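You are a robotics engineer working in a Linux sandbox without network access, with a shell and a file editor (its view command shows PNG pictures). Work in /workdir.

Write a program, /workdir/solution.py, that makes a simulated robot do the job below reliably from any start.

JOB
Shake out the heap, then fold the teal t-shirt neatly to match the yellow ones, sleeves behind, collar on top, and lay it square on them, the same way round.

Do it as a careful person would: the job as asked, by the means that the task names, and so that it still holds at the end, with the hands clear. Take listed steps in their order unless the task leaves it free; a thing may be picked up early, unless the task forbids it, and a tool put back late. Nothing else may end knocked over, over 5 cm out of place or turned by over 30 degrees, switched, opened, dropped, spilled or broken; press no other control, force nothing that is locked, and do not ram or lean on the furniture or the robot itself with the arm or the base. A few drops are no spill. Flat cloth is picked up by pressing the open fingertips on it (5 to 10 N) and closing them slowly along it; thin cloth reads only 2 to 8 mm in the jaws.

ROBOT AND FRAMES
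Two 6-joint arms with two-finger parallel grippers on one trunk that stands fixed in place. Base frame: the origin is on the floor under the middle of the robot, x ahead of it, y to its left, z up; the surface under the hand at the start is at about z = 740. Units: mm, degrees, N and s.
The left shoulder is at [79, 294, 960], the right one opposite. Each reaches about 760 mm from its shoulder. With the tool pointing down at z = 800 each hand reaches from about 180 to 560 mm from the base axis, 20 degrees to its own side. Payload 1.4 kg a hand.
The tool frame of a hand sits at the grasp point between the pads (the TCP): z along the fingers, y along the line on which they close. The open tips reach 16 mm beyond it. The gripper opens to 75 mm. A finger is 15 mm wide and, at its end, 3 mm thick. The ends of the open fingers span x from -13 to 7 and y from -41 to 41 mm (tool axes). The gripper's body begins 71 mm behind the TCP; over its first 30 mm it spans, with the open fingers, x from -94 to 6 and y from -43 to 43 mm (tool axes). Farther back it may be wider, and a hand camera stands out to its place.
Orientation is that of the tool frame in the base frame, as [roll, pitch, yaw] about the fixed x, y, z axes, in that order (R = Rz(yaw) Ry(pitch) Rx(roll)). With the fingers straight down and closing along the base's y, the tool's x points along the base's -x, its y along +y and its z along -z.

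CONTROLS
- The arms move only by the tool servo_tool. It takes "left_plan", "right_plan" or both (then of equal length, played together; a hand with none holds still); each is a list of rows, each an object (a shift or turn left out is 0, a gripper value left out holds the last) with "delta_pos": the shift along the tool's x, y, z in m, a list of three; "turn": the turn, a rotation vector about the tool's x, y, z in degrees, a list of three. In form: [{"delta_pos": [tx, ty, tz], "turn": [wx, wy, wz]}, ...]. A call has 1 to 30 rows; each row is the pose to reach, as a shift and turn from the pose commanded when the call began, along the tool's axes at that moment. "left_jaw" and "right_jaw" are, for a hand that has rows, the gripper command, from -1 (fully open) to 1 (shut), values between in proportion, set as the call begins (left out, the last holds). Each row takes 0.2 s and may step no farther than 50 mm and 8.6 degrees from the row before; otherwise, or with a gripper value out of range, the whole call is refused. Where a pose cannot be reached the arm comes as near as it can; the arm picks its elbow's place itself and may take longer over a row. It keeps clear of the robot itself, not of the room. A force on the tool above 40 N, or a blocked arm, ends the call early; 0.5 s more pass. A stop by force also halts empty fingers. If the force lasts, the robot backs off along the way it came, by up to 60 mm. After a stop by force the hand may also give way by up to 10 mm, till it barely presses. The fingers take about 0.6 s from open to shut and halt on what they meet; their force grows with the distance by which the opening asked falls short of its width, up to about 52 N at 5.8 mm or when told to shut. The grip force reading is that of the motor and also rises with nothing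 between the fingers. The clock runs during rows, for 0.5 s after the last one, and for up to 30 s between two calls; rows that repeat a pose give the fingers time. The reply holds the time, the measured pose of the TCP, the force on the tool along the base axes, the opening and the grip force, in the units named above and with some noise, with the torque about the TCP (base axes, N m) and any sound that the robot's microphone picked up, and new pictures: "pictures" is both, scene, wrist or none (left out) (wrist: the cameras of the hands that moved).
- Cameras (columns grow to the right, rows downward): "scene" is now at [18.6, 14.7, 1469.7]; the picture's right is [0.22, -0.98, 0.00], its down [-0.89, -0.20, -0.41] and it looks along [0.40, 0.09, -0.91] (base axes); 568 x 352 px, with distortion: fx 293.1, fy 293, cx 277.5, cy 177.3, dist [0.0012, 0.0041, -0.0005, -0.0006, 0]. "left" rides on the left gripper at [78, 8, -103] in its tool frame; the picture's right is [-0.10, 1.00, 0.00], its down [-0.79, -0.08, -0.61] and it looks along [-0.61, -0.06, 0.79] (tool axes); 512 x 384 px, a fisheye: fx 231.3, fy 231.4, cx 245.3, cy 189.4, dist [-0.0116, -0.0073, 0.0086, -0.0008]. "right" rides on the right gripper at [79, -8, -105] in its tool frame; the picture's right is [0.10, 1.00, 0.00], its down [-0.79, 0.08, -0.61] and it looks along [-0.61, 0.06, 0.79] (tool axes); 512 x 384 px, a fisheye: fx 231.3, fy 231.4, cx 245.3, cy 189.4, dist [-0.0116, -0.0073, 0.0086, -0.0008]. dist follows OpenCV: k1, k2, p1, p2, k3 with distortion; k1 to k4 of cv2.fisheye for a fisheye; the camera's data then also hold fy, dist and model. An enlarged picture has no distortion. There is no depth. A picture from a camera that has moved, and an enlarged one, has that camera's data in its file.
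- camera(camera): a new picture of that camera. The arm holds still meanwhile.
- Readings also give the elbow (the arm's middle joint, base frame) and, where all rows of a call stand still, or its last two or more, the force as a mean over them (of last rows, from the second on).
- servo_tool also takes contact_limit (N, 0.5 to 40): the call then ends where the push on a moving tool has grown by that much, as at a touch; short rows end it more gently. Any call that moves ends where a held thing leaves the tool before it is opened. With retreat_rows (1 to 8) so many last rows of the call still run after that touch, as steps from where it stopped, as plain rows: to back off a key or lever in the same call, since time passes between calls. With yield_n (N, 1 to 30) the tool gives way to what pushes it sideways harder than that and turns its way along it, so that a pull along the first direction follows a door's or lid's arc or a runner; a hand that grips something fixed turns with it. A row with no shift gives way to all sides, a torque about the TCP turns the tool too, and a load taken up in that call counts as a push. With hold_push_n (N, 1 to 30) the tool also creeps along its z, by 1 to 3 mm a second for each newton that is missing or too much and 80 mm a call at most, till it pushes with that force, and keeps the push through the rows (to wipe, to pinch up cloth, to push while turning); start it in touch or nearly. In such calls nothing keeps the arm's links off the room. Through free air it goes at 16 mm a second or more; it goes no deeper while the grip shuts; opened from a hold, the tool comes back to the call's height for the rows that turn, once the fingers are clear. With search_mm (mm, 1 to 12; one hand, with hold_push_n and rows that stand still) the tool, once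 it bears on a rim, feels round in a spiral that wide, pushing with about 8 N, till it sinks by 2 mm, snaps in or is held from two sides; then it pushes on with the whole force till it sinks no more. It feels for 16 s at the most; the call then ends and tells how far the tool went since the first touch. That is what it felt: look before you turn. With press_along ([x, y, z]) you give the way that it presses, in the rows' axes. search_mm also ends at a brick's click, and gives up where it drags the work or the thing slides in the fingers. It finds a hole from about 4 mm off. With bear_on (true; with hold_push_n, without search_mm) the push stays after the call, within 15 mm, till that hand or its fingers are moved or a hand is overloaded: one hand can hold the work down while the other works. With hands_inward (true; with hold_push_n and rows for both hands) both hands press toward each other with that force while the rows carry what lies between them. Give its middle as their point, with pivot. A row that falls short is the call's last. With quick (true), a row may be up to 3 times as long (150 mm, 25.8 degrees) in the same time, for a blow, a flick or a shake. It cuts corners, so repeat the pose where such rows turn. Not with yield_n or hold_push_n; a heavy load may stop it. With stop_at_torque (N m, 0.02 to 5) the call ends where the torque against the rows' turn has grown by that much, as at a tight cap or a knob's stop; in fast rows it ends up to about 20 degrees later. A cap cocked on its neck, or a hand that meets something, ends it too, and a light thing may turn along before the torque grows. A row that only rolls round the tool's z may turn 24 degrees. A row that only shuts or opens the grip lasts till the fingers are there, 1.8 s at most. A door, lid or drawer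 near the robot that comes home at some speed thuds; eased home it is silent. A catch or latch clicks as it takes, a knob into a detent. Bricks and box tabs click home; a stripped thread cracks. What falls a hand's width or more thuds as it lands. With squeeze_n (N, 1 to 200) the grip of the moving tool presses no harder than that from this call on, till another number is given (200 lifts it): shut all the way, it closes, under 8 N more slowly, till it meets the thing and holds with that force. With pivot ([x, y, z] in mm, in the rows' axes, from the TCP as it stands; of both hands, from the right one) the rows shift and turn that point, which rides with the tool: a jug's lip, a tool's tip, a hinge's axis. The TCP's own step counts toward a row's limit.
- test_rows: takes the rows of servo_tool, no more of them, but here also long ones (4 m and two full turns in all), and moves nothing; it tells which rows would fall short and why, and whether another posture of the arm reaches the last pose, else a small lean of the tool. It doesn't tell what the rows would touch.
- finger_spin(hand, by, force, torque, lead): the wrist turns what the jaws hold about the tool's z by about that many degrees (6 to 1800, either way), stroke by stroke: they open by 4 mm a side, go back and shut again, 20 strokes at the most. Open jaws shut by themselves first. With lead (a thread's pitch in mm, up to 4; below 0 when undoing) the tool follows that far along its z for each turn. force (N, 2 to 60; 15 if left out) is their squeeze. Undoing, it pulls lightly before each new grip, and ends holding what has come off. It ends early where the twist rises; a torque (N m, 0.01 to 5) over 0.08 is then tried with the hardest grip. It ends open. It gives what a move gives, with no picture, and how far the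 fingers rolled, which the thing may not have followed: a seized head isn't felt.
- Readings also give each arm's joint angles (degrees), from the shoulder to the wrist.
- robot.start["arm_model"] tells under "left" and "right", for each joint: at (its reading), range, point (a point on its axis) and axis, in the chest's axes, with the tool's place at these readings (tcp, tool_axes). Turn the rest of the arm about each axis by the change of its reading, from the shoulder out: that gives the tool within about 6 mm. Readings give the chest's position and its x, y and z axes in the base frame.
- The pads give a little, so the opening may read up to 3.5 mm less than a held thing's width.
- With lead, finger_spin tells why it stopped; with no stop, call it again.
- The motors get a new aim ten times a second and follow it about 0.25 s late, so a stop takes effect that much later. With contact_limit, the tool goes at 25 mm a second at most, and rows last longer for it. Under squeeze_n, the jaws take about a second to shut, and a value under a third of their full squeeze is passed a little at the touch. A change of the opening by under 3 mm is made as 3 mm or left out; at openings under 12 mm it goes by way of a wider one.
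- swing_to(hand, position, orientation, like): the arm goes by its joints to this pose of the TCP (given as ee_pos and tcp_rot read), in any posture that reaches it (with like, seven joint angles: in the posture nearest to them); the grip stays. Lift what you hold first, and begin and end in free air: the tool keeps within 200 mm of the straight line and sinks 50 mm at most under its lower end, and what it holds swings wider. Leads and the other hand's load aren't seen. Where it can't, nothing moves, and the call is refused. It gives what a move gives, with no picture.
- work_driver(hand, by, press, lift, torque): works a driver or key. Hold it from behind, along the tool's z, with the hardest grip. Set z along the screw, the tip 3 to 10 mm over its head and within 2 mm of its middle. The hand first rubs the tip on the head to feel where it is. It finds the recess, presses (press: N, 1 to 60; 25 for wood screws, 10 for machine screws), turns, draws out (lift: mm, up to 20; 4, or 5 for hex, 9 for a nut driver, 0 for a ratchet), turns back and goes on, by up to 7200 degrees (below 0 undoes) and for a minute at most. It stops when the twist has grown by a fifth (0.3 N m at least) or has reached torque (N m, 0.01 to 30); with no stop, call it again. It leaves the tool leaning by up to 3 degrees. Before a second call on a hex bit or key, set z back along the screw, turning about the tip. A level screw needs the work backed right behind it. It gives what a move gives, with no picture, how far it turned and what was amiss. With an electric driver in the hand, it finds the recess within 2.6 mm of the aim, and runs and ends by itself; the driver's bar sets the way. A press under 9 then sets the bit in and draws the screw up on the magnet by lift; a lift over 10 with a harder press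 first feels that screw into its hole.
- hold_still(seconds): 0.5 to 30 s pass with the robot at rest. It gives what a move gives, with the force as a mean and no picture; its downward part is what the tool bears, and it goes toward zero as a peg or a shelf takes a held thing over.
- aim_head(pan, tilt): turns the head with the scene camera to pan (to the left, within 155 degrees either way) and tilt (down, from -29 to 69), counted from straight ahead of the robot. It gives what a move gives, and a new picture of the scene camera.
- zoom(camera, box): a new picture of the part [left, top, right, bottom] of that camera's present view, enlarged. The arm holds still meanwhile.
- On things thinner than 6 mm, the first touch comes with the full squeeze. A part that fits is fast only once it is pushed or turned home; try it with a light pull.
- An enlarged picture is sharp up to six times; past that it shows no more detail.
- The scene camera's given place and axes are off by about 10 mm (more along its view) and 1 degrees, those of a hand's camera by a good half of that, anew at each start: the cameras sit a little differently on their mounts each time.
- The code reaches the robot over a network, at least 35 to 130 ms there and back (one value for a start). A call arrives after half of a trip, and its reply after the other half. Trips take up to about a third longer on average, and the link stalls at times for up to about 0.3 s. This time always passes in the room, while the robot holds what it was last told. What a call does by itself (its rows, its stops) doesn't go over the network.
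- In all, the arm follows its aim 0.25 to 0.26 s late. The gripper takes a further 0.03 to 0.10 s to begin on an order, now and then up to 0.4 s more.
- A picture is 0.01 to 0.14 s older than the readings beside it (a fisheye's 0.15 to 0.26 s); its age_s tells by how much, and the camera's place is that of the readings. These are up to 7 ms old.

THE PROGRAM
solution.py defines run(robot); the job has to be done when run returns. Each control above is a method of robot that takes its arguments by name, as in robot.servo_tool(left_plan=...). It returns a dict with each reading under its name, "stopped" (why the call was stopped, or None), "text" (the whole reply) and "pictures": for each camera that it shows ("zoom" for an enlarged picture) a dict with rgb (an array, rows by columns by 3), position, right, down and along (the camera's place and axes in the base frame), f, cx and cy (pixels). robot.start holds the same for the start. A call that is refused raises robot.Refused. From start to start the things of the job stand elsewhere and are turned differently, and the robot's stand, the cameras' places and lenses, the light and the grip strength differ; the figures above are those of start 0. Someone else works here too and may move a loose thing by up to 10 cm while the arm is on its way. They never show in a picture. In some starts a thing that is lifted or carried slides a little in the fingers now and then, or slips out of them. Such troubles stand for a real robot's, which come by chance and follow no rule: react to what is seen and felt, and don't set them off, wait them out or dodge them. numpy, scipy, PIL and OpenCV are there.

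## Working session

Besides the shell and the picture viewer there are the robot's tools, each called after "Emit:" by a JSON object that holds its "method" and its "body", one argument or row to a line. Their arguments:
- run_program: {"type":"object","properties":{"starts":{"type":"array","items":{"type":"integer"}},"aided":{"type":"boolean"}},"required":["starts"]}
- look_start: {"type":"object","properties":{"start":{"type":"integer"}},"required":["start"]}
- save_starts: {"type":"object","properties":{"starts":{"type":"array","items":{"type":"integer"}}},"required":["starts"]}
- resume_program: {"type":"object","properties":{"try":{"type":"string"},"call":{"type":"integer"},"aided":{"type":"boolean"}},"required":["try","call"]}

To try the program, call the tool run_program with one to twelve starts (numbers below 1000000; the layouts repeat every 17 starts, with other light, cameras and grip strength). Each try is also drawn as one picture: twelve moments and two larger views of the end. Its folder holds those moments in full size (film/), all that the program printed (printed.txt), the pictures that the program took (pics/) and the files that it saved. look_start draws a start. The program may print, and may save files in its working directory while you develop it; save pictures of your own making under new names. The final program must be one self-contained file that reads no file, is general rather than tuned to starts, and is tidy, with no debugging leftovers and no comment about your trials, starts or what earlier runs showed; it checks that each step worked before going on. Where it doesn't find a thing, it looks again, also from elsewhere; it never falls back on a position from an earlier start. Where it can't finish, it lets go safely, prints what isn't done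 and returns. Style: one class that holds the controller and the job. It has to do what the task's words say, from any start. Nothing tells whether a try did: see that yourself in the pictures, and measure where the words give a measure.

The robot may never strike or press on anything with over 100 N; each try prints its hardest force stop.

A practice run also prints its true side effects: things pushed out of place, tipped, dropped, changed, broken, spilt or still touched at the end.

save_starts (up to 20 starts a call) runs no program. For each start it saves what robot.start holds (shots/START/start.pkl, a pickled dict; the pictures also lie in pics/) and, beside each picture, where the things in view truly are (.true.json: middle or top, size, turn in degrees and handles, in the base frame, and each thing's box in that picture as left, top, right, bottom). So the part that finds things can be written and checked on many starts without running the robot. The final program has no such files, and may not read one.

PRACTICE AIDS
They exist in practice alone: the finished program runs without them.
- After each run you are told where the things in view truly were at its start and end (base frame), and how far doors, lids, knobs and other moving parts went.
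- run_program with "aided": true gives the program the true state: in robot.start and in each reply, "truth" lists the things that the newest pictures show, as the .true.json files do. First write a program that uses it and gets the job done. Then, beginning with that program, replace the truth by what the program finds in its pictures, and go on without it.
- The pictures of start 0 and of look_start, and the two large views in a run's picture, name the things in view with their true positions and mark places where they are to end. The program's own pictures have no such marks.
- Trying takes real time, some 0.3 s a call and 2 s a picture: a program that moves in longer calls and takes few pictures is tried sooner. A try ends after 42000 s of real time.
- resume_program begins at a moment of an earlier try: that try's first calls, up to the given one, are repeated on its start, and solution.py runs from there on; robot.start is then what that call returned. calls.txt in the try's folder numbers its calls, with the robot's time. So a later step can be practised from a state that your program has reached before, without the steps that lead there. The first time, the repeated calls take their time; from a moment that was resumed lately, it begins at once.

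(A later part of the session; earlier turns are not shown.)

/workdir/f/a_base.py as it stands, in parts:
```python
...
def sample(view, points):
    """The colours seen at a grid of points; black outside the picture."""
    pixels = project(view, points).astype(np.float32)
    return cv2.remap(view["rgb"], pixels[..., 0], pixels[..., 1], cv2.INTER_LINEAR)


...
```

Emit:
{"method": "run_program", "body": {
  "starts": [6013,6014,6015,6016,6017,6018,6019,6020,6021,6022,6023,6024]
}}

```text
start 6013: the program ran to its end; ended at 205 s after 105 calls; force stops 0; side effects: none; picture: runs/044_start6013/film.png
truly, at the start (base frame, mm): teal t-shirt middle [465.0, 142.0, 742.0], its own corners (two of the hem, then the upper outer ends) [[199.0, 245.0, 742.0], [282.0, -77.0, 742.0], [639.0, -74.0, 743.0], [513.0, 414.0, 743.0]], the middle of its top edge [661.0, 192.0, 742.0], 100% lying open; folded yellow t-shirt middle [307.0, 538.0, 771.0], turned -44.0 degrees; folded yellow t-shirt middle [311.0, 545.0, 750.0], turned -47.0 degrees
truly, at the end (base frame, mm): teal t-shirt middle [320.0, 536.0, 792.0], its own corners (two of the hem, then the upper outer ends) [[359.0, 641.0, 783.0], [394.0, 573.0, 783.0], [316.0, 575.0, 783.0], [353.0, 526.0, 795.0]], the middle of its top edge [392.0, 624.0, 785.0], 30% lying open; folded yellow t-shirt middle [325.0, 540.0, 771.0], turned -43.0 degrees; folded yellow t-shirt middle [331.0, 545.0, 750.0], turned -42.0 degrees
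The t-shirt lies folded on the pile.

start 6014: the program ran to its end; ended at 218 s after 115 calls; force stops 0; side effects: none; picture: runs/044_start6014/film.png
truly, at the start (base frame, mm): teal t-shirt middle [432.0, 109.0, 742.0], its own corners (two of the hem, then the upper outer ends) [[181.0, 243.0, 742.0], [224.0, -87.0, 742.0], [579.0, -127.0, 743.0], [513.0, 374.0, 743.0]], the middle of its top edge [633.0, 135.0, 742.0], 100% lying open; folded yellow t-shirt middle [245.0, 500.0, 771.0], turned -70.0 degrees; folded yellow t-shirt middle [253.0, 514.0, 750.0], turned -73.0 degrees
truly, at the end (base frame, mm): teal t-shirt middle [273.0, 501.0, 794.0], its own corners (two of the hem, then the upper outer ends) [[349.0, 588.0, 783.0], [357.0, 527.0, 783.0], [265.0, 544.0, 782.0], [305.0, 489.0, 794.0]], the middle of its top edge [379.0, 549.0, 790.0], 28% lying open; folded yellow t-shirt middle [278.0, 503.0, 771.0], turned -66.0 degrees; folded yellow t-shirt middle [287.0, 509.0, 750.0], turned -68.0 degrees
The t-shirt lies folded on the pile.

start 6015: the program ran to its end; ended at 178 s after 96 calls; force stops 0; side effects: none; picture: runs/044_start6015/film.png
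truly, at the start (base frame, mm): teal t-shirt middle [474.0, 26.0, 742.0], its own corners (two of the hem, then the upper outer ends) [[235.0, 183.0, 742.0], [249.0, -150.0, 742.0], [599.0, -221.0, 743.0], [578.0, 283.0, 743.0]], the middle of its top edge [676.0, 34.0, 742.0], 100% lying open; folded yellow t-shirt middle [429.0, 460.0, 771.0], turned -55.0 degrees; folded yellow t-shirt middle [434.0, 466.0, 750.0], turned -58.0 degrees
truly, at the end (base frame, mm): teal t-shirt middle [414.0, 433.0, 793.0], its own corners (two of the hem, then the upper outer ends) [[469.0, 517.0, 783.0], [475.0, 459.0, 785.0], [410.0, 484.0, 783.0], [446.0, 417.0, 791.0]], the middle of its top edge [512.0, 506.0, 783.0], 30% lying open; folded yellow t-shirt middle [424.0, 444.0, 771.0], turned -55.0 degrees; folded yellow t-shirt middle [431.0, 445.0, 750.0], turned -56.0 degrees; tea towel middle [-2.0, 636.0, 913.0], its own corners [[165.0, 523.0, 911.0], [163.0, 527.0, 913.0], [156.0, 526.0, 914.0], [152.0, 526.0, 916.0]], 27% lying open; washing basket middle [468.0, 821.0, 782.0], turned -90.0 degrees; blender speed dial middle [57.0, 855.0, 995.0], turned to 0.0 degrees (shut 0.0, open 120.0)
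truly, parts that move: blender speed dial turns from 0 (shut) to 120 (open) degrees: 0 at the start, 0 to 0 on the way, 0 at the end
The t-shirt lies folded on the pile.

start 6016: the program ran to its end; ended at 181 s after 96 calls; force stops 0; side effects: none; picture: runs/044_start6016/film.png
truly, at the start (base frame, mm): teal t-shirt middle [464.0, 23.0, 742.0], its own corners (two of the hem, then the upper outer ends) [[255.0, 217.0, 742.0], [213.0, -113.0, 742.0], [545.0, -242.0, 743.0], [610.0, 258.0, 743.0]], the middle of its top edge [665.0, -3.0, 742.0], 100% lying open; folded yellow t-shirt middle [525.0, 418.0, 771.0], turned -89.0 degrees; folded yellow t-shirt middle [537.0, 425.0, 750.0], turned -91.0 degrees
truly, at the end (base frame, mm): teal t-shirt middle [508.0, 408.0, 792.0], its own corners (two of the hem, then the upper outer ends) [[608.0, 445.0, 783.0], [591.0, 381.0, 783.0], [532.0, 447.0, 782.0], [519.0, 386.0, 787.0]], the middle of its top edge [625.0, 407.0, 783.0], 31% lying open; tea towel middle [63.0, 673.0, 913.0], its own corners [[220.0, 546.0, 911.0], [218.0, 551.0, 913.0], [211.0, 550.0, 914.0], [207.0, 550.0, 916.0]], 27% lying open; folded yellow t-shirt middle [519.0, 404.0, 771.0], turned -89.0 degrees; folded yellow t-shirt middle [525.0, 410.0, 750.0], turned -89.0 degrees; blender speed dial middle [141.0, 886.0, 995.0], turned to 0.0 degrees (shut 0.0, open 120.0)
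truly, parts that move: blender speed dial turns from 0 (shut) to 120 (open) degrees: 0 at the start, 0 to 0 on the way, 0 at the end
The t-shirt lies folded on the pile.

start 6017: the program ran to its end; ended at 336 s after 163 calls; force stops 0; side effects: none; picture: runs/044_start6017/film.png
truly, at the start (base frame, mm): teal t-shirt middle [322.0, -147.0, 772.0], its own corners (two of the hem, then the upper outer ends) [[244.0, -135.0, 741.0], [316.0, -141.0, 741.0], [350.0, -253.0, 741.0], [284.0, -60.0, 741.0]], the middle of its top edge [400.0, -186.0, 745.0], 20% lying open; folded yellow t-shirt middle [566.0, 278.0, 771.0], turned -81.0 degrees; folded yellow t-shirt middle [576.0, 285.0, 750.0], turned -84.0 degrees
truly, at the end (base frame, mm): teal t-shirt middle [544.0, 280.0, 793.0], its own corners (two of the hem, then the upper outer ends) [[625.0, 330.0, 787.0], [621.0, 260.0, 783.0], [558.0, 316.0, 783.0], [562.0, 281.0, 795.0]], the middle of its top edge [661.0, 304.0, 783.0], 31% lying open; tea towel middle [123.0, 664.0, 913.0], its own corners [[262.0, 518.0, 911.0], [262.0, 523.0, 913.0], [255.0, 524.0, 914.0], [250.0, 525.0, 916.0]], 27% lying open; blender speed dial middle [227.0, 866.0, 995.0], turned to 0.0 degrees (shut 0.0, open 120.0); folded yellow t-shirt middle [559.0, 286.0, 771.0], turned -77.0 degrees; folded yellow t-shirt middle [555.0, 286.0, 750.0], turned -79.0 degrees
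truly, parts that move: blender speed dial turns from 0 (shut) to 120 (open) degrees: 0 at the start, 0 to 0 on the way, 0 at the end; top kitchen unit drawer slides from 0 (shut) to 475 (open) mm: 0 at the start, 0 to 0 on the way, 0 at the end
The t-shirt lies folded on the pile.

start 6018: the program ran to its end; ended at 198 s after 106 calls; force stops 0; side effects: none; picture: runs/044_start6018/film.png
truly, at the start (base frame, mm): teal t-shirt middle [461.0, 77.0, 742.0], its own corners (two of the hem, then the upper outer ends) [[220.0, 230.0, 742.0], [239.0, -102.0, 742.0], [589.0, -169.0, 743.0], [561.0, 335.0, 743.0]], the middle of its top edge [663.0, 88.0, 742.0], 100% lying open; folded yellow t-shirt middle [441.0, 492.0, 771.0], turned -57.0 degrees; folded yellow t-shirt middle [448.0, 497.0, 750.0], turned -60.0 degrees
truly, at the end (base frame, mm): teal t-shirt middle [434.0, 477.0, 793.0], its own corners (two of the hem, then the upper outer ends) [[469.0, 570.0, 783.0], [536.0, 497.0, 783.0], [434.0, 520.0, 783.0], [464.0, 466.0, 787.0]], the middle of its top edge [527.0, 541.0, 787.0], 30% lying open; folded yellow t-shirt middle [442.0, 480.0, 771.0], turned -58.0 degrees; folded yellow t-shirt middle [449.0, 479.0, 750.0], turned -58.0 degrees; tea towel middle [-61.0, 650.0, 913.0], its own corners [[116.0, 552.0, 911.0], [113.0, 556.0, 913.0], [107.0, 555.0, 914.0], [102.0, 554.0, 916.0]], 27% lying open
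truly, parts that move: blender speed dial turns from 0 (shut) to 120 (open) degrees: 0 at the start, 0 to 0 on the way, 0 at the end
The t-shirt lies folded on the pile.

start 6019: the program ran to its end; ended at 195 s after 104 calls; force stops 0; side effects: none; picture: runs/044_start6019/film.png
truly, at the start (base frame, mm): teal t-shirt middle [412.0, 133.0, 742.0], its own corners (two of the hem, then the upper outer ends) [[165.0, 276.0, 742.0], [197.0, -55.0, 742.0], [550.0, -108.0, 743.0], [502.0, 395.0, 743.0]], the middle of its top edge [614.0, 152.0, 742.0], 100% lying open; folded yellow t-shirt middle [306.0, 492.0, 771.0], turned -72.0 degrees; folded yellow t-shirt middle [315.0, 505.0, 750.0], turned -75.0 degrees
truly, at the end (base frame, mm): teal t-shirt middle [304.0, 489.0, 792.0], its own corners (two of the hem, then the upper outer ends) [[388.0, 559.0, 783.0], [384.0, 510.0, 783.0], [296.0, 523.0, 783.0], [308.0, 471.0, 791.0]], the middle of its top edge [413.0, 530.0, 786.0], 30% lying open; folded yellow t-shirt middle [315.0, 486.0, 771.0], turned -70.0 degrees; folded yellow t-shirt middle [324.0, 492.0, 750.0], turned -73.0 degrees
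The t-shirt lies folded on the pile.

start 6020: the program ran to its end; ended at 170 s after 87 calls; force stops 0; side effects: none; picture: runs/044_start6020/film.png
truly, at the start (base frame, mm): teal t-shirt middle [449.0, -44.0, 742.0], its own corners (two of the hem, then the upper outer ends) [[263.0, 172.0, 742.0], [184.0, -151.0, 742.0], [500.0, -317.0, 743.0], [620.0, 173.0, 743.0]], the middle of its top edge [646.0, -93.0, 742.0], 100% lying open; folded yellow t-shirt middle [455.0, 437.0, 771.0], turned -103.0 degrees; folded yellow t-shirt middle [466.0, 438.0, 750.0], turned -106.0 degrees
truly, at the end (base frame, mm): teal t-shirt middle [443.0, 434.0, 793.0], its own corners (two of the hem, then the upper outer ends) [[554.0, 447.0, 783.0], [514.0, 379.0, 783.0], [458.0, 467.0, 783.0], [456.0, 408.0, 787.0]], the middle of its top edge [554.0, 406.0, 786.0], 30% lying open; folded yellow t-shirt middle [453.0, 426.0, 771.0], turned -102.0 degrees; tea towel middle [154.0, 703.0, 913.0], its own corners [[286.0, 550.0, 911.0], [286.0, 555.0, 913.0], [279.0, 555.0, 914.0], [274.0, 557.0, 916.0]], 27% lying open; folded yellow t-shirt middle [465.0, 426.0, 750.0], turned -102.0 degrees; blender speed dial middle [268.0, 899.0, 995.0], turned to 0.0 degrees (shut 0.0, open 120.0)
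truly, parts that move: blender speed dial turns from 0 (shut) to 120 (open) degrees: 0 at the start, 0 to 0 on the way, 0 at the end
The t-shirt lies folded on the pile.

start 6021: the program ran to its end; ended at 187 s after 98 calls; force stops 0; side effects: none; picture: runs/044_start6021/film.png
truly, at the start (base frame, mm): teal t-shirt middle [427.0, 3.0, 742.0], its own corners (two of the hem, then the upper outer ends) [[237.0, 215.0, 742.0], [165.0, -110.0, 742.0], [485.0, -268.0, 743.0], [594.0, 224.0, 743.0]], the middle of its top edge [625.0, -41.0, 742.0], 100% lying open; folded yellow t-shirt middle [530.0, 452.0, 771.0], turned -88.0 degrees; folded yellow t-shirt middle [542.0, 461.0, 750.0], turned -91.0 degrees
truly, at the end (base frame, mm): teal t-shirt middle [528.0, 433.0, 793.0], its own corners (two of the hem, then the upper outer ends) [[642.0, 467.0, 783.0], [608.0, 435.0, 783.0], [522.0, 468.0, 783.0], [545.0, 393.0, 803.0]], the middle of its top edge [636.0, 432.0, 790.0], 27% lying open; tea towel middle [122.0, 718.0, 913.0], its own corners [[258.0, 568.0, 911.0], [257.0, 573.0, 913.0], [251.0, 574.0, 914.0], [246.0, 575.0, 916.0]], 27% lying open; folded yellow t-shirt middle [533.0, 438.0, 771.0], turned -89.0 degrees; folded yellow t-shirt middle [545.0, 443.0, 750.0], turned -89.0 degrees; blender speed dial middle [232.0, 917.0, 995.0], turned to 0.0 degrees (shut 0.0, open 120.0)
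truly, parts that move: blender speed dial turns from 0 (shut) to 120 (open) degrees: 0 at the start, 0 to 0 on the way, 0 at the end
The t-shirt lies folded on the pile.

start 6022: the program ran to its end; ended at 193 s after 101 calls; force stops 0; side effects: none; picture: runs/044_start6022/film.png
truly, at the start (base frame, mm): teal t-shirt middle [468.0, 53.0, 742.0], its own corners (two of the hem, then the upper outer ends) [[232.0, 213.0, 742.0], [241.0, -119.0, 742.0], [590.0, -196.0, 743.0], [576.0, 308.0, 743.0]], the middle of its top edge [671.0, 59.0, 742.0], 100% lying open; folded yellow t-shirt middle [389.0, 464.0, 771.0], turned -82.0 degrees; folded yellow t-shirt middle [400.0, 473.0, 750.0], turned -85.0 degrees
truly, at the end (base frame, mm): teal t-shirt middle [395.0, 468.0, 791.0], its own corners (two of the hem, then the upper outer ends) [[489.0, 502.0, 783.0], [496.0, 442.0, 783.0], [417.0, 508.0, 783.0], [398.0, 443.0, 787.0]], the middle of its top edge [511.0, 480.0, 786.0], 30% lying open; folded yellow t-shirt middle [413.0, 459.0, 771.0], turned -78.0 degrees; folded yellow t-shirt middle [424.0, 469.0, 750.0], turned -78.0 degrees; tea towel middle [-16.0, 658.0, 913.0], its own corners [[156.0, 553.0, 911.0], [154.0, 557.0, 913.0], [147.0, 556.0, 914.0], [143.0, 556.0, 916.0]], 27% lying open; washing basket middle [444.0, 865.0, 782.0], turned -87.0 degrees
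truly, parts that move: blender speed dial turns from 0 (shut) to 120 (open) degrees: 0 at the start, 0 to 0 on the way, 0 at the end
The t-shirt lies folded on the pile.

start 6023: the program ran to its end; ended at 196 s after 104 calls; force stops 0; side effects: none; picture: runs/044_start6023/film.png
truly, at the start (base frame, mm): teal t-shirt middle [427.0, 78.0, 742.0], its own corners (two of the hem, then the upper outer ends) [[221.0, 275.0, 742.0], [174.0, -54.0, 742.0], [505.0, -188.0, 743.0], [575.0, 312.0, 743.0]], the middle of its top edge [628.0, 50.0, 742.0], 100% lying open; folded yellow t-shirt middle [433.0, 500.0, 771.0], turned -110.0 degrees; folded yellow t-shirt middle [442.0, 500.0, 750.0], turned -113.0 degrees
truly, at the end (base frame, mm): teal t-shirt middle [447.0, 488.0, 794.0], its own corners (two of the hem, then the upper outer ends) [[546.0, 473.0, 783.0], [508.0, 447.0, 785.0], [469.0, 515.0, 783.0], [453.0, 446.0, 790.0]], the middle of its top edge [563.0, 465.0, 785.0], 29% lying open; folded yellow t-shirt middle [455.0, 484.0, 771.0], turned -106.0 degrees; folded yellow t-shirt middle [464.0, 475.0, 750.0], turned -105.0 degrees; tea towel middle [23.0, 737.0, 913.0], its own corners [[181.0, 610.0, 911.0], [179.0, 615.0, 913.0], [173.0, 615.0, 914.0], [168.0, 615.0, 916.0]], 27% lying open
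truly, parts that move: blender speed dial turns from 0 (shut) to 120 (open) degrees: 0 at the start, 0 to 0 on the way, 0 at the end
Trouble: the cloth slipped out of the fingers
Not yet right: the t-shirt does not lie folded on the pile
The t-shirt lies folded on the pile.

start 6024: the program ran to its end; ended at 164 s after 86 calls; force stops 0; side effects: none; picture: runs/044_start6024/film.png
truly, at the start (base frame, mm): teal t-shirt middle [467.0, -36.0, 742.0], its own corners (two of the hem, then the upper outer ends) [[263.0, 163.0, 742.0], [213.0, -166.0, 742.0], [542.0, -303.0, 743.0], [618.0, 196.0, 743.0]], the middle of its top edge [667.0, -67.0, 742.0], 100% lying open; folded yellow t-shirt middle [439.0, 417.0, 771.0], turned -98.0 degrees; folded yellow t-shirt middle [451.0, 420.0, 750.0], turned -101.0 degrees
truly, at the end (base frame, mm): teal t-shirt middle [424.0, 402.0, 791.0], its own corners (two of the hem, then the upper outer ends) [[521.0, 410.0, 783.0], [515.0, 347.0, 783.0], [457.0, 428.0, 783.0], [426.0, 370.0, 787.0]], the middle of its top edge [540.0, 387.0, 784.0], 30% lying open; tea towel middle [123.0, 665.0, 913.0], its own corners [[264.0, 520.0, 911.0], [263.0, 525.0, 913.0], [256.0, 526.0, 914.0], [252.0, 527.0, 916.0]], 27% lying open; folded yellow t-shirt middle [440.0, 401.0, 771.0], turned -98.0 degrees; folded yellow t-shirt middle [452.0, 404.0, 750.0], turned -98.0 degrees; blender speed dial middle [225.0, 868.0, 995.0], turned to 0.0 degrees (shut 0.0, open 120.0)
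truly, parts that move: blender speed dial turns from 0 (shut) to 120 (open) degrees: 0 at the start, 0 to 0 on the way, 0 at the end
The t-shirt lies folded on the pile.
```

```bash
cd /workdir; cp solution.py solution_044.py; cp -r f f_run044; cat > dev/true_044.txt <<'E'
6013 325 540 -43
6014 278 503 -66
6015 424 444 -55
6016 519 404 -89
6017 559 286 -77
6018 442 480 -58
6019 315 486 -70
6020 453 426 -102
6021 533 438 -89
6022 413 459 -78
6023 455 484 -106
6024 440 401 -98
E
python3 dev/final.py 044
```

```text
6013 median edges near/far [-105.   99.] right/left [-97.  96.] extremes [-110.  108.  -98.   98.]
6014 median edges near/far [-101.  111.] right/left [-91.  65.] extremes [-108.  131.  -94.   80.]
6015 median edges near/far [-119.   97.] right/left [-99.  90.] extremes [-127.  107. -102.   94.]
6016 median edges near/far [-110.   99.] right/left [-98. 104.] extremes [-114.  109. -100.  106.]
6017 median edges near/far [-118.   95.] right/left [-102.   95.] extremes [-130.  112. -104.   98.]
6018 median edges near/far [-105.  100.] right/left [-98. 100.] extremes [-114.  117. -100.  103.]
6019 median edges near/far [-105.  105.] right/left [-94. 104.] extremes [-114.  121.  -96.  106.]
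6020 median edges near/far [-108.   99.] right/left [-94. 106.] extremes [-120.  111.  -97.  111.]
6021 median edges near/far [-98. 113.] right/left [-99.  91.] extremes [-111.  129. -101.   91.]
6022 median edges near/far [-117.   96.] right/left [-93. 109.] extremes [-125.  112.  -99.  115.]
6023 median edges near/far [-106.  105.] right/left [-92. 100.] extremes [-108.  118.  -95.  101.]
6024 median edges near/far [-115.   95.] right/left [-106.   98.] extremes [-117.  105. -108.  105.]
```

View /workdir/m1.png

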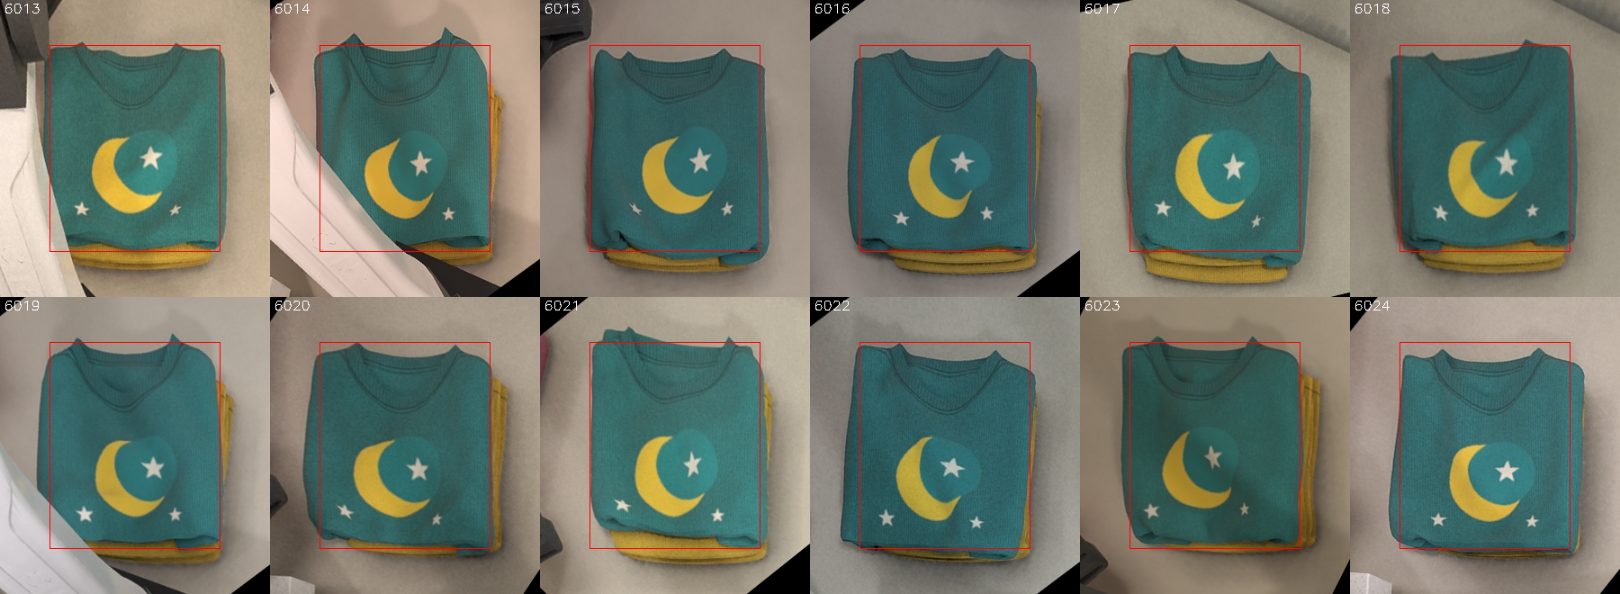

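View /workdir/runs/044_start6017/film.png

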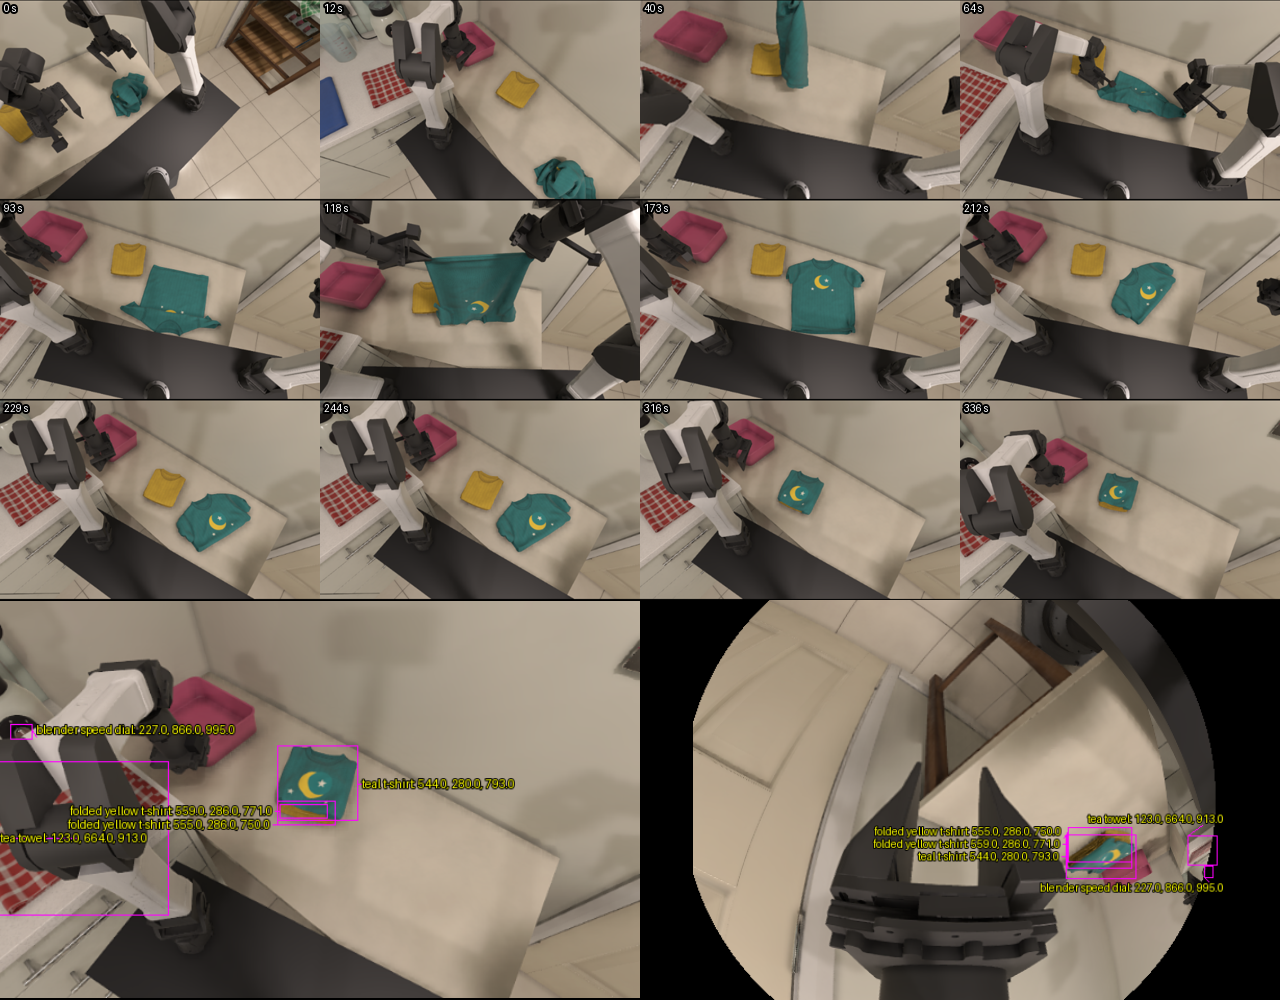

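```bash
cd /workdir; sed -n 14,50p runs/044_start6023/calls.txt | tr '\n' ';'; python3 -c "
import random
random.seed(11)
for b in range(4):
    L=[16,16,16]+random.sample(range(16),9)
    print([random.randrange(600,58000)*17+l for l in L],L)"
```

```text
14 20.1 s zoom;15 21.8 s aim_head;16 22.0 s zoom;17 30.1 s servo_tool;18 31.3 s servo_tool;19 32.1 s servo_tool;20 33.2 s servo_tool;21 34.1 s servo_tool;22 35.1 s servo_tool;23 40.7 s servo_tool;24 41.7 s servo_tool;25 44.5 s servo_tool;26 46.4 s servo_tool;27 49.2 s servo_tool;28 51.3 s hold_still;29 54.0 s servo_tool;30 55.0 s servo_tool;31 59.7 s servo_tool;32 61.2 s aim_head;33 61.3 s zoom;34 63.4 s aim_head;35 63.5 s zoom;36 65.7 s aim_head;37 67.5 s servo_tool;38 68.6 s aim_head;39 68.7 s zoom;40 71.8 s servo_tool;41 73.3 s servo_tool;42 75.0 s servo_tool;43 78.8 s servo_tool;44 80.0 s servo_tool;45 82.8 s servo_tool;46 84.1 s aim_head;47 85.2 s aim_head;48 85.3 s zoom;49 87.1 s aim_head;50 87.2 s zoom;[905844, 580532, 540259, 711957, 694225, 893664, 217629, 115063, 507750, 348226, 168167, 111216] [16, 16, 16, 14, 13, 8, 12, 7, 11, 15, 3, 2]
[76550, 49928, 222121, 279736, 678241, 43713, 877105, 527078, 373725, 500992, 668593, 948768] [16, 16, 16, 1, 9, 6, 7, 10, 14, 2, 0, 15]
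[739737, 320109, 463402, 624365, 946296, 102887, 798789, 293169, 361461, 854675, 266068, 581616] [16, 16, 16, 6, 8, 3, 10, 4, 7, 0, 1, 12]
[84659, 29018, 954209, 773254, 10795, 248065, 243863, 68506, 533823, 428513, 799990, 452975] [16, 16, 16, 9, 0, 1, 15, 13, 6, 11, 4, 10]
```

View /workdir/runs/044_start6023/film.png

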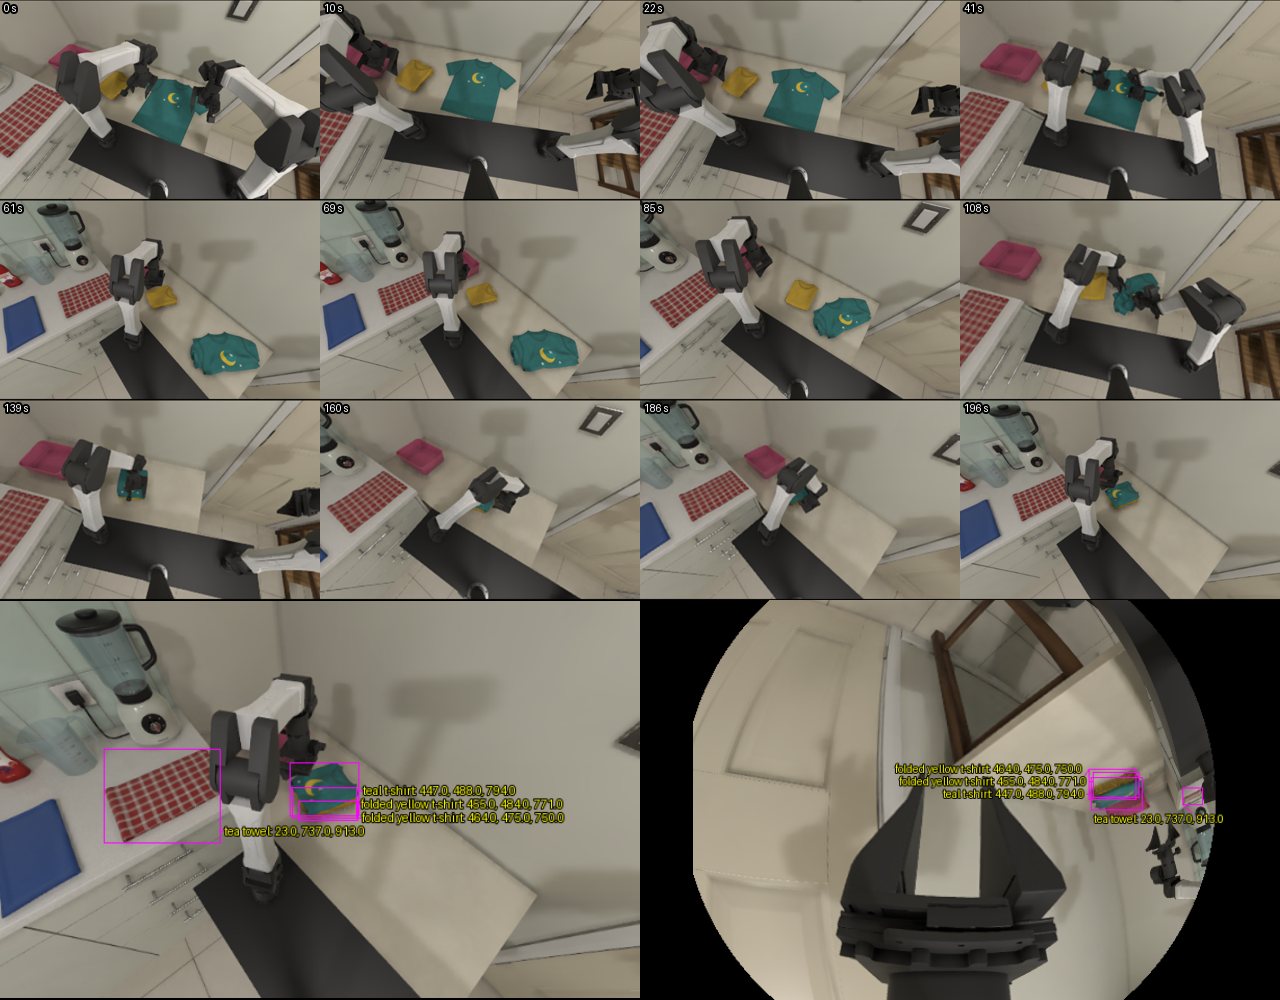

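Emit:
{"method": "run_program", "body": {
  "starts": [905844,580532,540259,711957,694225,893664,217629,115063,507750,348226,168167,111216]
}}

```text
start 905844: the program ran to its end; ended at 328 s after 158 calls; force stops 0; side effects: none; picture: runs/045_start905844/film.png
truly, at the start (base frame, mm): teal t-shirt middle [322.0, -147.0, 772.0], its own corners (two of the hem, then the upper outer ends) [[244.0, -135.0, 741.0], [316.0, -141.0, 741.0], [350.0, -253.0, 741.0], [284.0, -60.0, 741.0]], the middle of its top edge [400.0, -186.0, 745.0], 20% lying open; folded yellow t-shirt middle [566.0, 278.0, 771.0], turned -81.0 degrees; folded yellow t-shirt middle [576.0, 285.0, 750.0], turned -84.0 degrees
truly, at the end (base frame, mm): teal t-shirt middle [537.0, 269.0, 795.0], its own corners (two of the hem, then the upper outer ends) [[578.0, 287.0, 792.0], [608.0, 257.0, 785.0], [515.0, 304.0, 783.0], [560.0, 290.0, 797.0]], the middle of its top edge [661.0, 273.0, 783.0], 30% lying open; tea towel middle [123.0, 664.0, 913.0], its own corners [[262.0, 518.0, 911.0], [262.0, 523.0, 913.0], [255.0, 524.0, 914.0], [250.0, 525.0, 916.0]], 27% lying open; blender speed dial middle [227.0, 866.0, 995.0], turned to 0.0 degrees (shut 0.0, open 120.0); folded yellow t-shirt middle [553.0, 272.0, 771.0], turned -81.0 degrees; folded yellow t-shirt middle [562.0, 278.0, 750.0], turned -83.0 degrees
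truly, parts that move: blender speed dial turns from 0 (shut) to 120 (open) degrees: 0 at the start, 0 to 0 on the way, 0 at the end; top kitchen unit drawer slides from 0 (shut) to 475 (open) mm: 0 at the start, 0 to 0 on the way, 0 at the end
The t-shirt lies folded on the pile.

start 580532: the program ran to its end; ended at 889 s after 416 calls; force stops 0; side effects: none; picture: runs/045_start580532/film.png
truly, at the start (base frame, mm): teal t-shirt middle [322.0, -147.0, 772.0], its own corners (two of the hem, then the upper outer ends) [[244.0, -135.0, 741.0], [316.0, -141.0, 741.0], [350.0, -253.0, 741.0], [284.0, -60.0, 741.0]], the middle of its top edge [400.0, -186.0, 745.0], 20% lying open; folded yellow t-shirt middle [566.0, 278.0, 771.0], turned -81.0 degrees
truly, at the end (base frame, mm): teal t-shirt middle [552.0, 277.0, 793.0], its own corners (two of the hem, then the upper outer ends) [[641.0, 352.0, 788.0], [626.0, 284.0, 783.0], [549.0, 312.0, 782.0], [582.0, 261.0, 794.0]], the middle of its top edge [649.0, 307.0, 788.0], 28% lying open; tea towel middle [123.0, 664.0, 913.0], its own corners [[262.0, 518.0, 911.0], [262.0, 523.0, 913.0], [255.0, 524.0, 914.0], [250.0, 525.0, 916.0]], 27% lying open; blender speed dial middle [227.0, 866.0, 995.0], turned to 0.0 degrees (shut 0.0, open 120.0); folded yellow t-shirt middle [559.0, 280.0, 771.0], turned -75.0 degrees; folded yellow t-shirt middle [556.0, 279.0, 750.0], turned -77.0 degrees
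truly, parts that move: blender speed dial turns from 0 (shut) to 120 (open) degrees: 0 at the start, 0 to 0 on the way, 0 at the end; top kitchen unit drawer slides from 0 (shut) to 475 (open) mm: 0 at the start, 0 to 0 on the way, 0 at the end
Trouble: the t-shirt does not lie evenly halved
Not yet right: the t-shirt does not lie folded on the pile
Trouble: the cloth slipped out of the fingers
Not yet right: the t-shirt does not lie folded on the pile
The t-shirt lies folded on the pile.

start 540259: the program ran to its end; ended at 392 s after 192 calls; force stops 0; side effects: none; picture: runs/045_start540259/film.png
truly, at the start (base frame, mm): teal t-shirt middle [322.0, -147.0, 772.0], its own corners (two of the hem, then the upper outer ends) [[244.0, -135.0, 741.0], [316.0, -141.0, 741.0], [350.0, -253.0, 741.0], [284.0, -60.0, 741.0]], the middle of its top edge [400.0, -186.0, 745.0], 20% lying open; folded yellow t-shirt middle [566.0, 278.0, 771.0], turned -81.0 degrees; folded yellow t-shirt middle [576.0, 285.0, 750.0], turned -84.0 degrees
truly, at the end (base frame, mm): teal t-shirt middle [545.0, 264.0, 793.0], its own corners (two of the hem, then the upper outer ends) [[628.0, 323.0, 783.0], [603.0, 251.0, 788.0], [544.0, 289.0, 787.0], [576.0, 249.0, 793.0]], the middle of its top edge [658.0, 300.0, 783.0], 31% lying open; tea towel middle [123.0, 664.0, 913.0], its own corners [[262.0, 518.0, 911.0], [262.0, 523.0, 913.0], [255.0, 524.0, 914.0], [250.0, 525.0, 916.0]], 27% lying open; blender speed dial middle [227.0, 866.0, 995.0], turned to 0.0 degrees (shut 0.0, open 120.0); folded yellow t-shirt middle [556.0, 273.0, 771.0], turned -77.0 degrees; folded yellow t-shirt middle [562.0, 276.0, 750.0], turned -79.0 degrees
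truly, parts that move: blender speed dial turns from 0 (shut) to 120 (open) degrees: 0 at the start, 0 to 0 on the way, 0 at the end; top kitchen unit drawer slides from 0 (shut) to 475 (open) mm: 0 at the start, 0 to 0 on the way, 0 at the end
The t-shirt lies folded on the pile.

start 711957: the program ran to its end; ended at 179 s after 97 calls; force stops 0; side effects: none; picture: runs/045_start711957/film.png
truly, at the start (base frame, mm): teal t-shirt middle [474.0, 26.0, 742.0], its own corners (two of the hem, then the upper outer ends) [[235.0, 183.0, 742.0], [249.0, -150.0, 742.0], [599.0, -221.0, 743.0], [578.0, 283.0, 743.0]], the middle of its top edge [676.0, 34.0, 742.0], 100% lying open; folded yellow t-shirt middle [429.0, 460.0, 771.0], turned -55.0 degrees; folded yellow t-shirt middle [434.0, 466.0, 750.0], turned -58.0 degrees
truly, at the end (base frame, mm): teal t-shirt middle [409.0, 437.0, 793.0], its own corners (two of the hem, then the upper outer ends) [[465.0, 531.0, 783.0], [473.0, 460.0, 785.0], [399.0, 484.0, 783.0], [427.0, 434.0, 787.0]], the middle of its top edge [506.0, 506.0, 783.0], 30% lying open; folded yellow t-shirt middle [423.0, 446.0, 771.0], turned -54.0 degrees; folded yellow t-shirt middle [431.0, 447.0, 750.0], turned -55.0 degrees; tea towel middle [-2.0, 636.0, 913.0], its own corners [[165.0, 523.0, 911.0], [163.0, 527.0, 913.0], [156.0, 526.0, 914.0], [152.0, 526.0, 916.0]], 27% lying open; washing basket middle [468.0, 821.0, 782.0], turned -90.0 degrees; blender speed dial middle [57.0, 855.0, 995.0], turned to 0.0 degrees (shut 0.0, open 120.0)
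truly, parts that move: blender speed dial turns from 0 (shut) to 120 (open) degrees: 0 at the start, 0 to 0 on the way, 0 at the end
The t-shirt lies folded on the pile.

start 694225: the program ran to its end; ended at 210 s after 114 calls; force stops 0; side effects: none; picture: runs/045_start694225/film.png
truly, at the start (base frame, mm): teal t-shirt middle [432.0, 109.0, 742.0], its own corners (two of the hem, then the upper outer ends) [[181.0, 243.0, 742.0], [224.0, -87.0, 742.0], [579.0, -127.0, 743.0], [513.0, 374.0, 743.0]], the middle of its top edge [633.0, 135.0, 742.0], 100% lying open; folded yellow t-shirt middle [245.0, 500.0, 771.0], turned -70.0 degrees; folded yellow t-shirt middle [253.0, 514.0, 750.0], turned -73.0 degrees
truly, at the end (base frame, mm): teal t-shirt middle [262.0, 502.0, 792.0], its own corners (two of the hem, then the upper outer ends) [[331.0, 561.0, 792.0], [370.0, 503.0, 783.0], [264.0, 528.0, 782.0], [293.0, 483.0, 787.0]], the middle of its top edge [368.0, 542.0, 786.0], 29% lying open; folded yellow t-shirt middle [274.0, 504.0, 771.0], turned -67.0 degrees; folded yellow t-shirt middle [283.0, 510.0, 750.0], turned -69.0 degrees
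The t-shirt lies folded on the pile.

start 893664: the program ran to its end; ended at 191 s after 102 calls; force stops 0; side effects: none; picture: runs/045_start893664/film.png
truly, at the start (base frame, mm): teal t-shirt middle [469.0, 25.0, 742.0], its own corners (two of the hem, then the upper outer ends) [[226.0, 174.0, 742.0], [250.0, -158.0, 742.0], [601.0, -218.0, 742.0], [565.0, 285.0, 743.0]], the middle of its top edge [671.0, 40.0, 742.0], 100% lying open; folded yellow t-shirt middle [420.0, 485.0, 771.0], turned -75.0 degrees; folded yellow t-shirt middle [430.0, 497.0, 750.0], turned -78.0 degrees
truly, at the end (base frame, mm): teal t-shirt middle [402.0, 471.0, 793.0], its own corners (two of the hem, then the upper outer ends) [[490.0, 541.0, 784.0], [476.0, 473.0, 783.0], [407.0, 512.0, 782.0], [447.0, 461.0, 792.0]], the middle of its top edge [513.0, 494.0, 785.0], 29% lying open; folded yellow t-shirt middle [415.0, 473.0, 771.0], turned -76.0 degrees; folded yellow t-shirt middle [425.0, 482.0, 750.0], turned -76.0 degrees; tea towel middle [-36.0, 629.0, 913.0], its own corners [[137.0, 526.0, 911.0], [135.0, 530.0, 913.0], [129.0, 529.0, 914.0], [124.0, 529.0, 916.0]], 27% lying open; washing basket middle [421.0, 842.0, 782.0], turned -86.0 degrees
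truly, parts that move: blender speed dial turns from 0 (shut) to 120 (open) degrees: 0 at the start, 0 to 0 on the way, 0 at the end
The t-shirt lies folded on the pile.

start 217629: the program ran to its end; ended at 195 s after 105 calls; force stops 0; side effects: none; picture: runs/045_start217629/film.png
truly, at the start (base frame, mm): teal t-shirt middle [465.0, 142.0, 742.0], its own corners (two of the hem, then the upper outer ends) [[199.0, 245.0, 742.0], [282.0, -77.0, 742.0], [639.0, -74.0, 743.0], [513.0, 414.0, 743.0]], the middle of its top edge [661.0, 192.0, 742.0], 100% lying open; folded yellow t-shirt middle [307.0, 538.0, 771.0], turned -44.0 degrees; folded yellow t-shirt middle [311.0, 545.0, 750.0], turned -47.0 degrees
truly, at the end (base frame, mm): teal t-shirt middle [311.0, 533.0, 793.0], its own corners (two of the hem, then the upper outer ends) [[354.0, 630.0, 783.0], [383.0, 579.0, 783.0], [298.0, 574.0, 782.0], [349.0, 528.0, 791.0]], the middle of its top edge [385.0, 617.0, 784.0], 30% lying open; folded yellow t-shirt middle [318.0, 541.0, 771.0], turned -42.0 degrees; folded yellow t-shirt middle [326.0, 545.0, 750.0], turned -42.0 degrees
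The t-shirt lies folded on the pile.

start 115063: the program ran to its end; ended at 202 s after 107 calls; force stops 0; side effects: none; picture: runs/045_start115063/film.png
truly, at the start (base frame, mm): teal t-shirt middle [480.0, 156.0, 742.0], its own corners (two of the hem, then the upper outer ends) [[244.0, 317.0, 742.0], [252.0, -16.0, 742.0], [600.0, -93.0, 743.0], [588.0, 411.0, 743.0]], the middle of its top edge [682.0, 161.0, 742.0], 100% lying open; folded yellow t-shirt middle [379.0, 601.0, 771.0], turned -84.0 degrees; folded yellow t-shirt middle [389.0, 606.0, 750.0], turned -87.0 degrees
truly, at the end (base frame, mm): teal t-shirt middle [396.0, 598.0, 794.0], its own corners (two of the hem, then the upper outer ends) [[495.0, 654.0, 783.0], [479.0, 601.0, 783.0], [385.0, 635.0, 783.0], [412.0, 583.0, 787.0]], the middle of its top edge [511.0, 606.0, 785.0], 29% lying open; folded yellow t-shirt middle [406.0, 593.0, 771.0], turned -81.0 degrees; folded yellow t-shirt middle [418.0, 599.0, 750.0], turned -82.0 degrees; tea towel middle [-37.0, 743.0, 913.0], its own corners [[137.0, 640.0, 911.0], [135.0, 644.0, 913.0], [128.0, 643.0, 914.0], [123.0, 643.0, 916.0]], 27% lying open
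truly, parts that move: blender speed dial turns from 0 (shut) to 120 (open) degrees: 0 at the start, 0 to 0 on the way, 0 at the end
The t-shirt lies folded on the pile.

start 507750: the program ran to its end; ended at 704 s after 315 calls; force stops 0; side effects: none; picture: runs/045_start507750/film.png
truly, at the start (base frame, mm): teal t-shirt middle [415.0, 19.0, 742.0], its own corners (two of the hem, then the upper outer ends) [[170.0, 164.0, 742.0], [199.0, -168.0, 742.0], [552.0, -223.0, 743.0], [507.0, 280.0, 743.0]], the middle of its top edge [617.0, 36.0, 742.0], 100% lying open; folded yellow t-shirt middle [408.0, 464.0, 771.0], turned -105.0 degrees; folded yellow t-shirt middle [417.0, 466.0, 750.0], turned -108.0 degrees
truly, at the end (base frame, mm): teal t-shirt middle [399.0, 452.0, 794.0], its own corners (two of the hem, then the upper outer ends) [[468.0, 467.0, 791.0], [465.0, 387.0, 787.0], [438.0, 467.0, 783.0], [398.0, 439.0, 788.0]], the middle of its top edge [515.0, 428.0, 783.0], 30% lying open; folded yellow t-shirt middle [409.0, 451.0, 771.0], turned -104.0 degrees; folded yellow t-shirt middle [417.0, 447.0, 750.0], turned -105.0 degrees; tea towel middle [-47.0, 623.0, 913.0], its own corners [[124.0, 515.0, 911.0], [122.0, 520.0, 913.0], [115.0, 518.0, 914.0], [111.0, 518.0, 916.0]], 27% lying open; washing basket middle [417.0, 823.0, 782.0], turned -88.0 degrees
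truly, parts that move: blender speed dial turns from 0 (shut) to 120 (open) degrees: 0 at the start, 0 to 0 on the way, 0 at the end
Trouble: the cloth slipped out of the fingers
Not yet right: the t-shirt does not lie folded on the pile
The t-shirt lies folded on the pile.

start 348226: the program ran to its end; ended at 179 s after 96 calls; force stops 0; side effects: none; picture: runs/045_start348226/film.png
truly, at the start (base frame, mm): teal t-shirt middle [464.0, 23.0, 742.0], its own corners (two of the hem, then the upper outer ends) [[255.0, 217.0, 742.0], [213.0, -113.0, 742.0], [545.0, -242.0, 743.0], [610.0, 258.0, 743.0]], the middle of its top edge [665.0, -3.0, 742.0], 100% lying open; folded yellow t-shirt middle [525.0, 418.0, 771.0], turned -89.0 degrees; folded yellow t-shirt middle [537.0, 425.0, 750.0], turned -91.0 degrees
truly, at the end (base frame, mm): teal t-shirt middle [520.0, 406.0, 792.0], its own corners (two of the hem, then the upper outer ends) [[633.0, 436.0, 783.0], [606.0, 373.0, 783.0], [547.0, 436.0, 783.0], [525.0, 371.0, 790.0]], the middle of its top edge [633.0, 404.0, 788.0], 29% lying open; tea towel middle [63.0, 673.0, 913.0], its own corners [[220.0, 546.0, 911.0], [218.0, 551.0, 913.0], [211.0, 550.0, 914.0], [207.0, 550.0, 916.0]], 27% lying open; folded yellow t-shirt middle [524.0, 405.0, 771.0], turned -91.0 degrees; folded yellow t-shirt middle [528.0, 411.0, 750.0], turned -90.0 degrees; blender speed dial middle [141.0, 886.0, 995.0], turned to 0.0 degrees (shut 0.0, open 120.0)
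truly, parts that move: blender speed dial turns from 0 (shut) to 120 (open) degrees: 0 at the start, 0 to 0 on the way, 0 at the end
The t-shirt lies folded on the pile.

start 168167: the program ran to its end; ended at 180 s after 100 calls; force stops 0; side effects: none; picture: runs/045_start168167/film.png
truly, at the start (base frame, mm): teal t-shirt middle [427.0, 3.0, 742.0], its own corners (two of the hem, then the upper outer ends) [[237.0, 215.0, 742.0], [165.0, -110.0, 742.0], [485.0, -269.0, 743.0], [594.0, 224.0, 743.0]], the middle of its top edge [625.0, -41.0, 742.0], 100% lying open; folded yellow t-shirt middle [530.0, 452.0, 771.0], turned -88.0 degrees; folded yellow t-shirt middle [542.0, 461.0, 750.0], turned -91.0 degrees
truly, at the end (base frame, mm): teal t-shirt middle [520.0, 435.0, 793.0], its own corners (two of the hem, then the upper outer ends) [[610.0, 458.0, 783.0], [611.0, 402.0, 783.0], [535.0, 473.0, 783.0], [522.0, 432.0, 786.0]], the middle of its top edge [635.0, 436.0, 785.0], 30% lying open; tea towel middle [122.0, 718.0, 913.0], its own corners [[258.0, 568.0, 911.0], [257.0, 573.0, 913.0], [251.0, 574.0, 914.0], [246.0, 575.0, 916.0]], 27% lying open; folded yellow t-shirt middle [528.0, 438.0, 771.0], turned -88.0 degrees; folded yellow t-shirt middle [540.0, 443.0, 750.0], turned -88.0 degrees; blender speed dial middle [232.0, 917.0, 995.0], turned to 0.0 degrees (shut 0.0, open 120.0)
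truly, parts that move: blender speed dial turns from 0 (shut) to 120 (open) degrees: 0 at the start, 0 to 0 on the way, 0 at the end
The t-shirt lies folded on the pile.

start 111216: the program ran to its end; ended at 161 s after 87 calls; force stops 0; side effects: none; picture: runs/045_start111216/film.png
truly, at the start (base frame, mm): teal t-shirt middle [449.0, -44.0, 742.0], its own corners (two of the hem, then the upper outer ends) [[263.0, 172.0, 742.0], [184.0, -151.0, 742.0], [500.0, -317.0, 743.0], [620.0, 173.0, 743.0]], the middle of its top edge [646.0, -93.0, 742.0], 100% lying open; folded yellow t-shirt middle [455.0, 437.0, 771.0], turned -103.0 degrees; folded yellow t-shirt middle [466.0, 438.0, 750.0], turned -106.0 degrees
truly, at the end (base frame, mm): teal t-shirt middle [440.0, 426.0, 792.0], its own corners (two of the hem, then the upper outer ends) [[538.0, 420.0, 783.0], [514.0, 375.0, 783.0], [464.0, 457.0, 783.0], [448.0, 383.0, 789.0]], the middle of its top edge [554.0, 409.0, 786.0], 29% lying open; folded yellow t-shirt middle [450.0, 424.0, 771.0], turned -102.0 degrees; tea towel middle [154.0, 703.0, 913.0], its own corners [[286.0, 550.0, 911.0], [286.0, 555.0, 913.0], [279.0, 555.0, 914.0], [274.0, 557.0, 916.0]], 27% lying open; folded yellow t-shirt middle [462.0, 426.0, 750.0], turned -102.0 degrees; blender speed dial middle [268.0, 899.0, 995.0], turned to 0.0 degrees (shut 0.0, open 120.0)
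truly, parts that move: blender speed dial turns from 0 (shut) to 120 (open) degrees: 0 at the start, 0 to 0 on the way, 0 at the end
The t-shirt lies folded on the pile.
```

```bash
cd /workdir; cmp solution.py solution_044.py && echo same; cat > dev/true_045.txt <<'E'
905844 553 272 -81
580532 559 280 -75
540259 556 273 -77
711957 423 446 -54
694225 274 504 -67
893664 415 473 -76
217629 318 541 -42
115063 406 593 -81
507750 409 451 -104
348226 524 405 -91
168167 528 438 -88
111216 450 424 -102
E
python3 dev/final.py 045
```

```text
same
905844 median edges near/far [-112.  102.] right/left [-98.  99.] extremes [-129.  122. -106.  101.]
580532 median edges near/far [-107.  100.] right/left [-100.   95.] extremes [-117.  119. -102.   97.]
540259 median edges near/far [-115.   99.] right/left [-104.   91.] extremes [-130.  114. -112.   98.]
711957 median edges near/far [-116.   96.] right/left [-98.  98.] extremes [-125.  114. -100.  103.]
694225 median edges near/far [-102.  100.] right/left [-99.  97.] extremes [-109.  115. -101.  102.]
893664 median edges near/far [-115.   97.] right/left [-98. 101.] extremes [-120.  114.  -99.  105.]
217629 median edges near/far [-110.   95.] right/left [-95.  77.] extremes [-115.  108.  -97.   83.]
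115063 median edges near/far [-104.  105.] right/left [-92.  88.] extremes [-118.  119.  -93.  103.]
507750 median edges near/far [-113.  106.] right/left [-104.   94.] extremes [-116.  120. -108.  106.]
348226 median edges near/far [-98. 105.] right/left [-100.  101.] extremes [-109.  126. -103.  103.]
168167 median edges near/far [-103.  105.] right/left [-104.   98.] extremes [-108.  115. -105.  100.]
111216 median edges near/far [-110.  102.] right/left [-100.   99.] extremes [-113.  115. -102.  102.]
```

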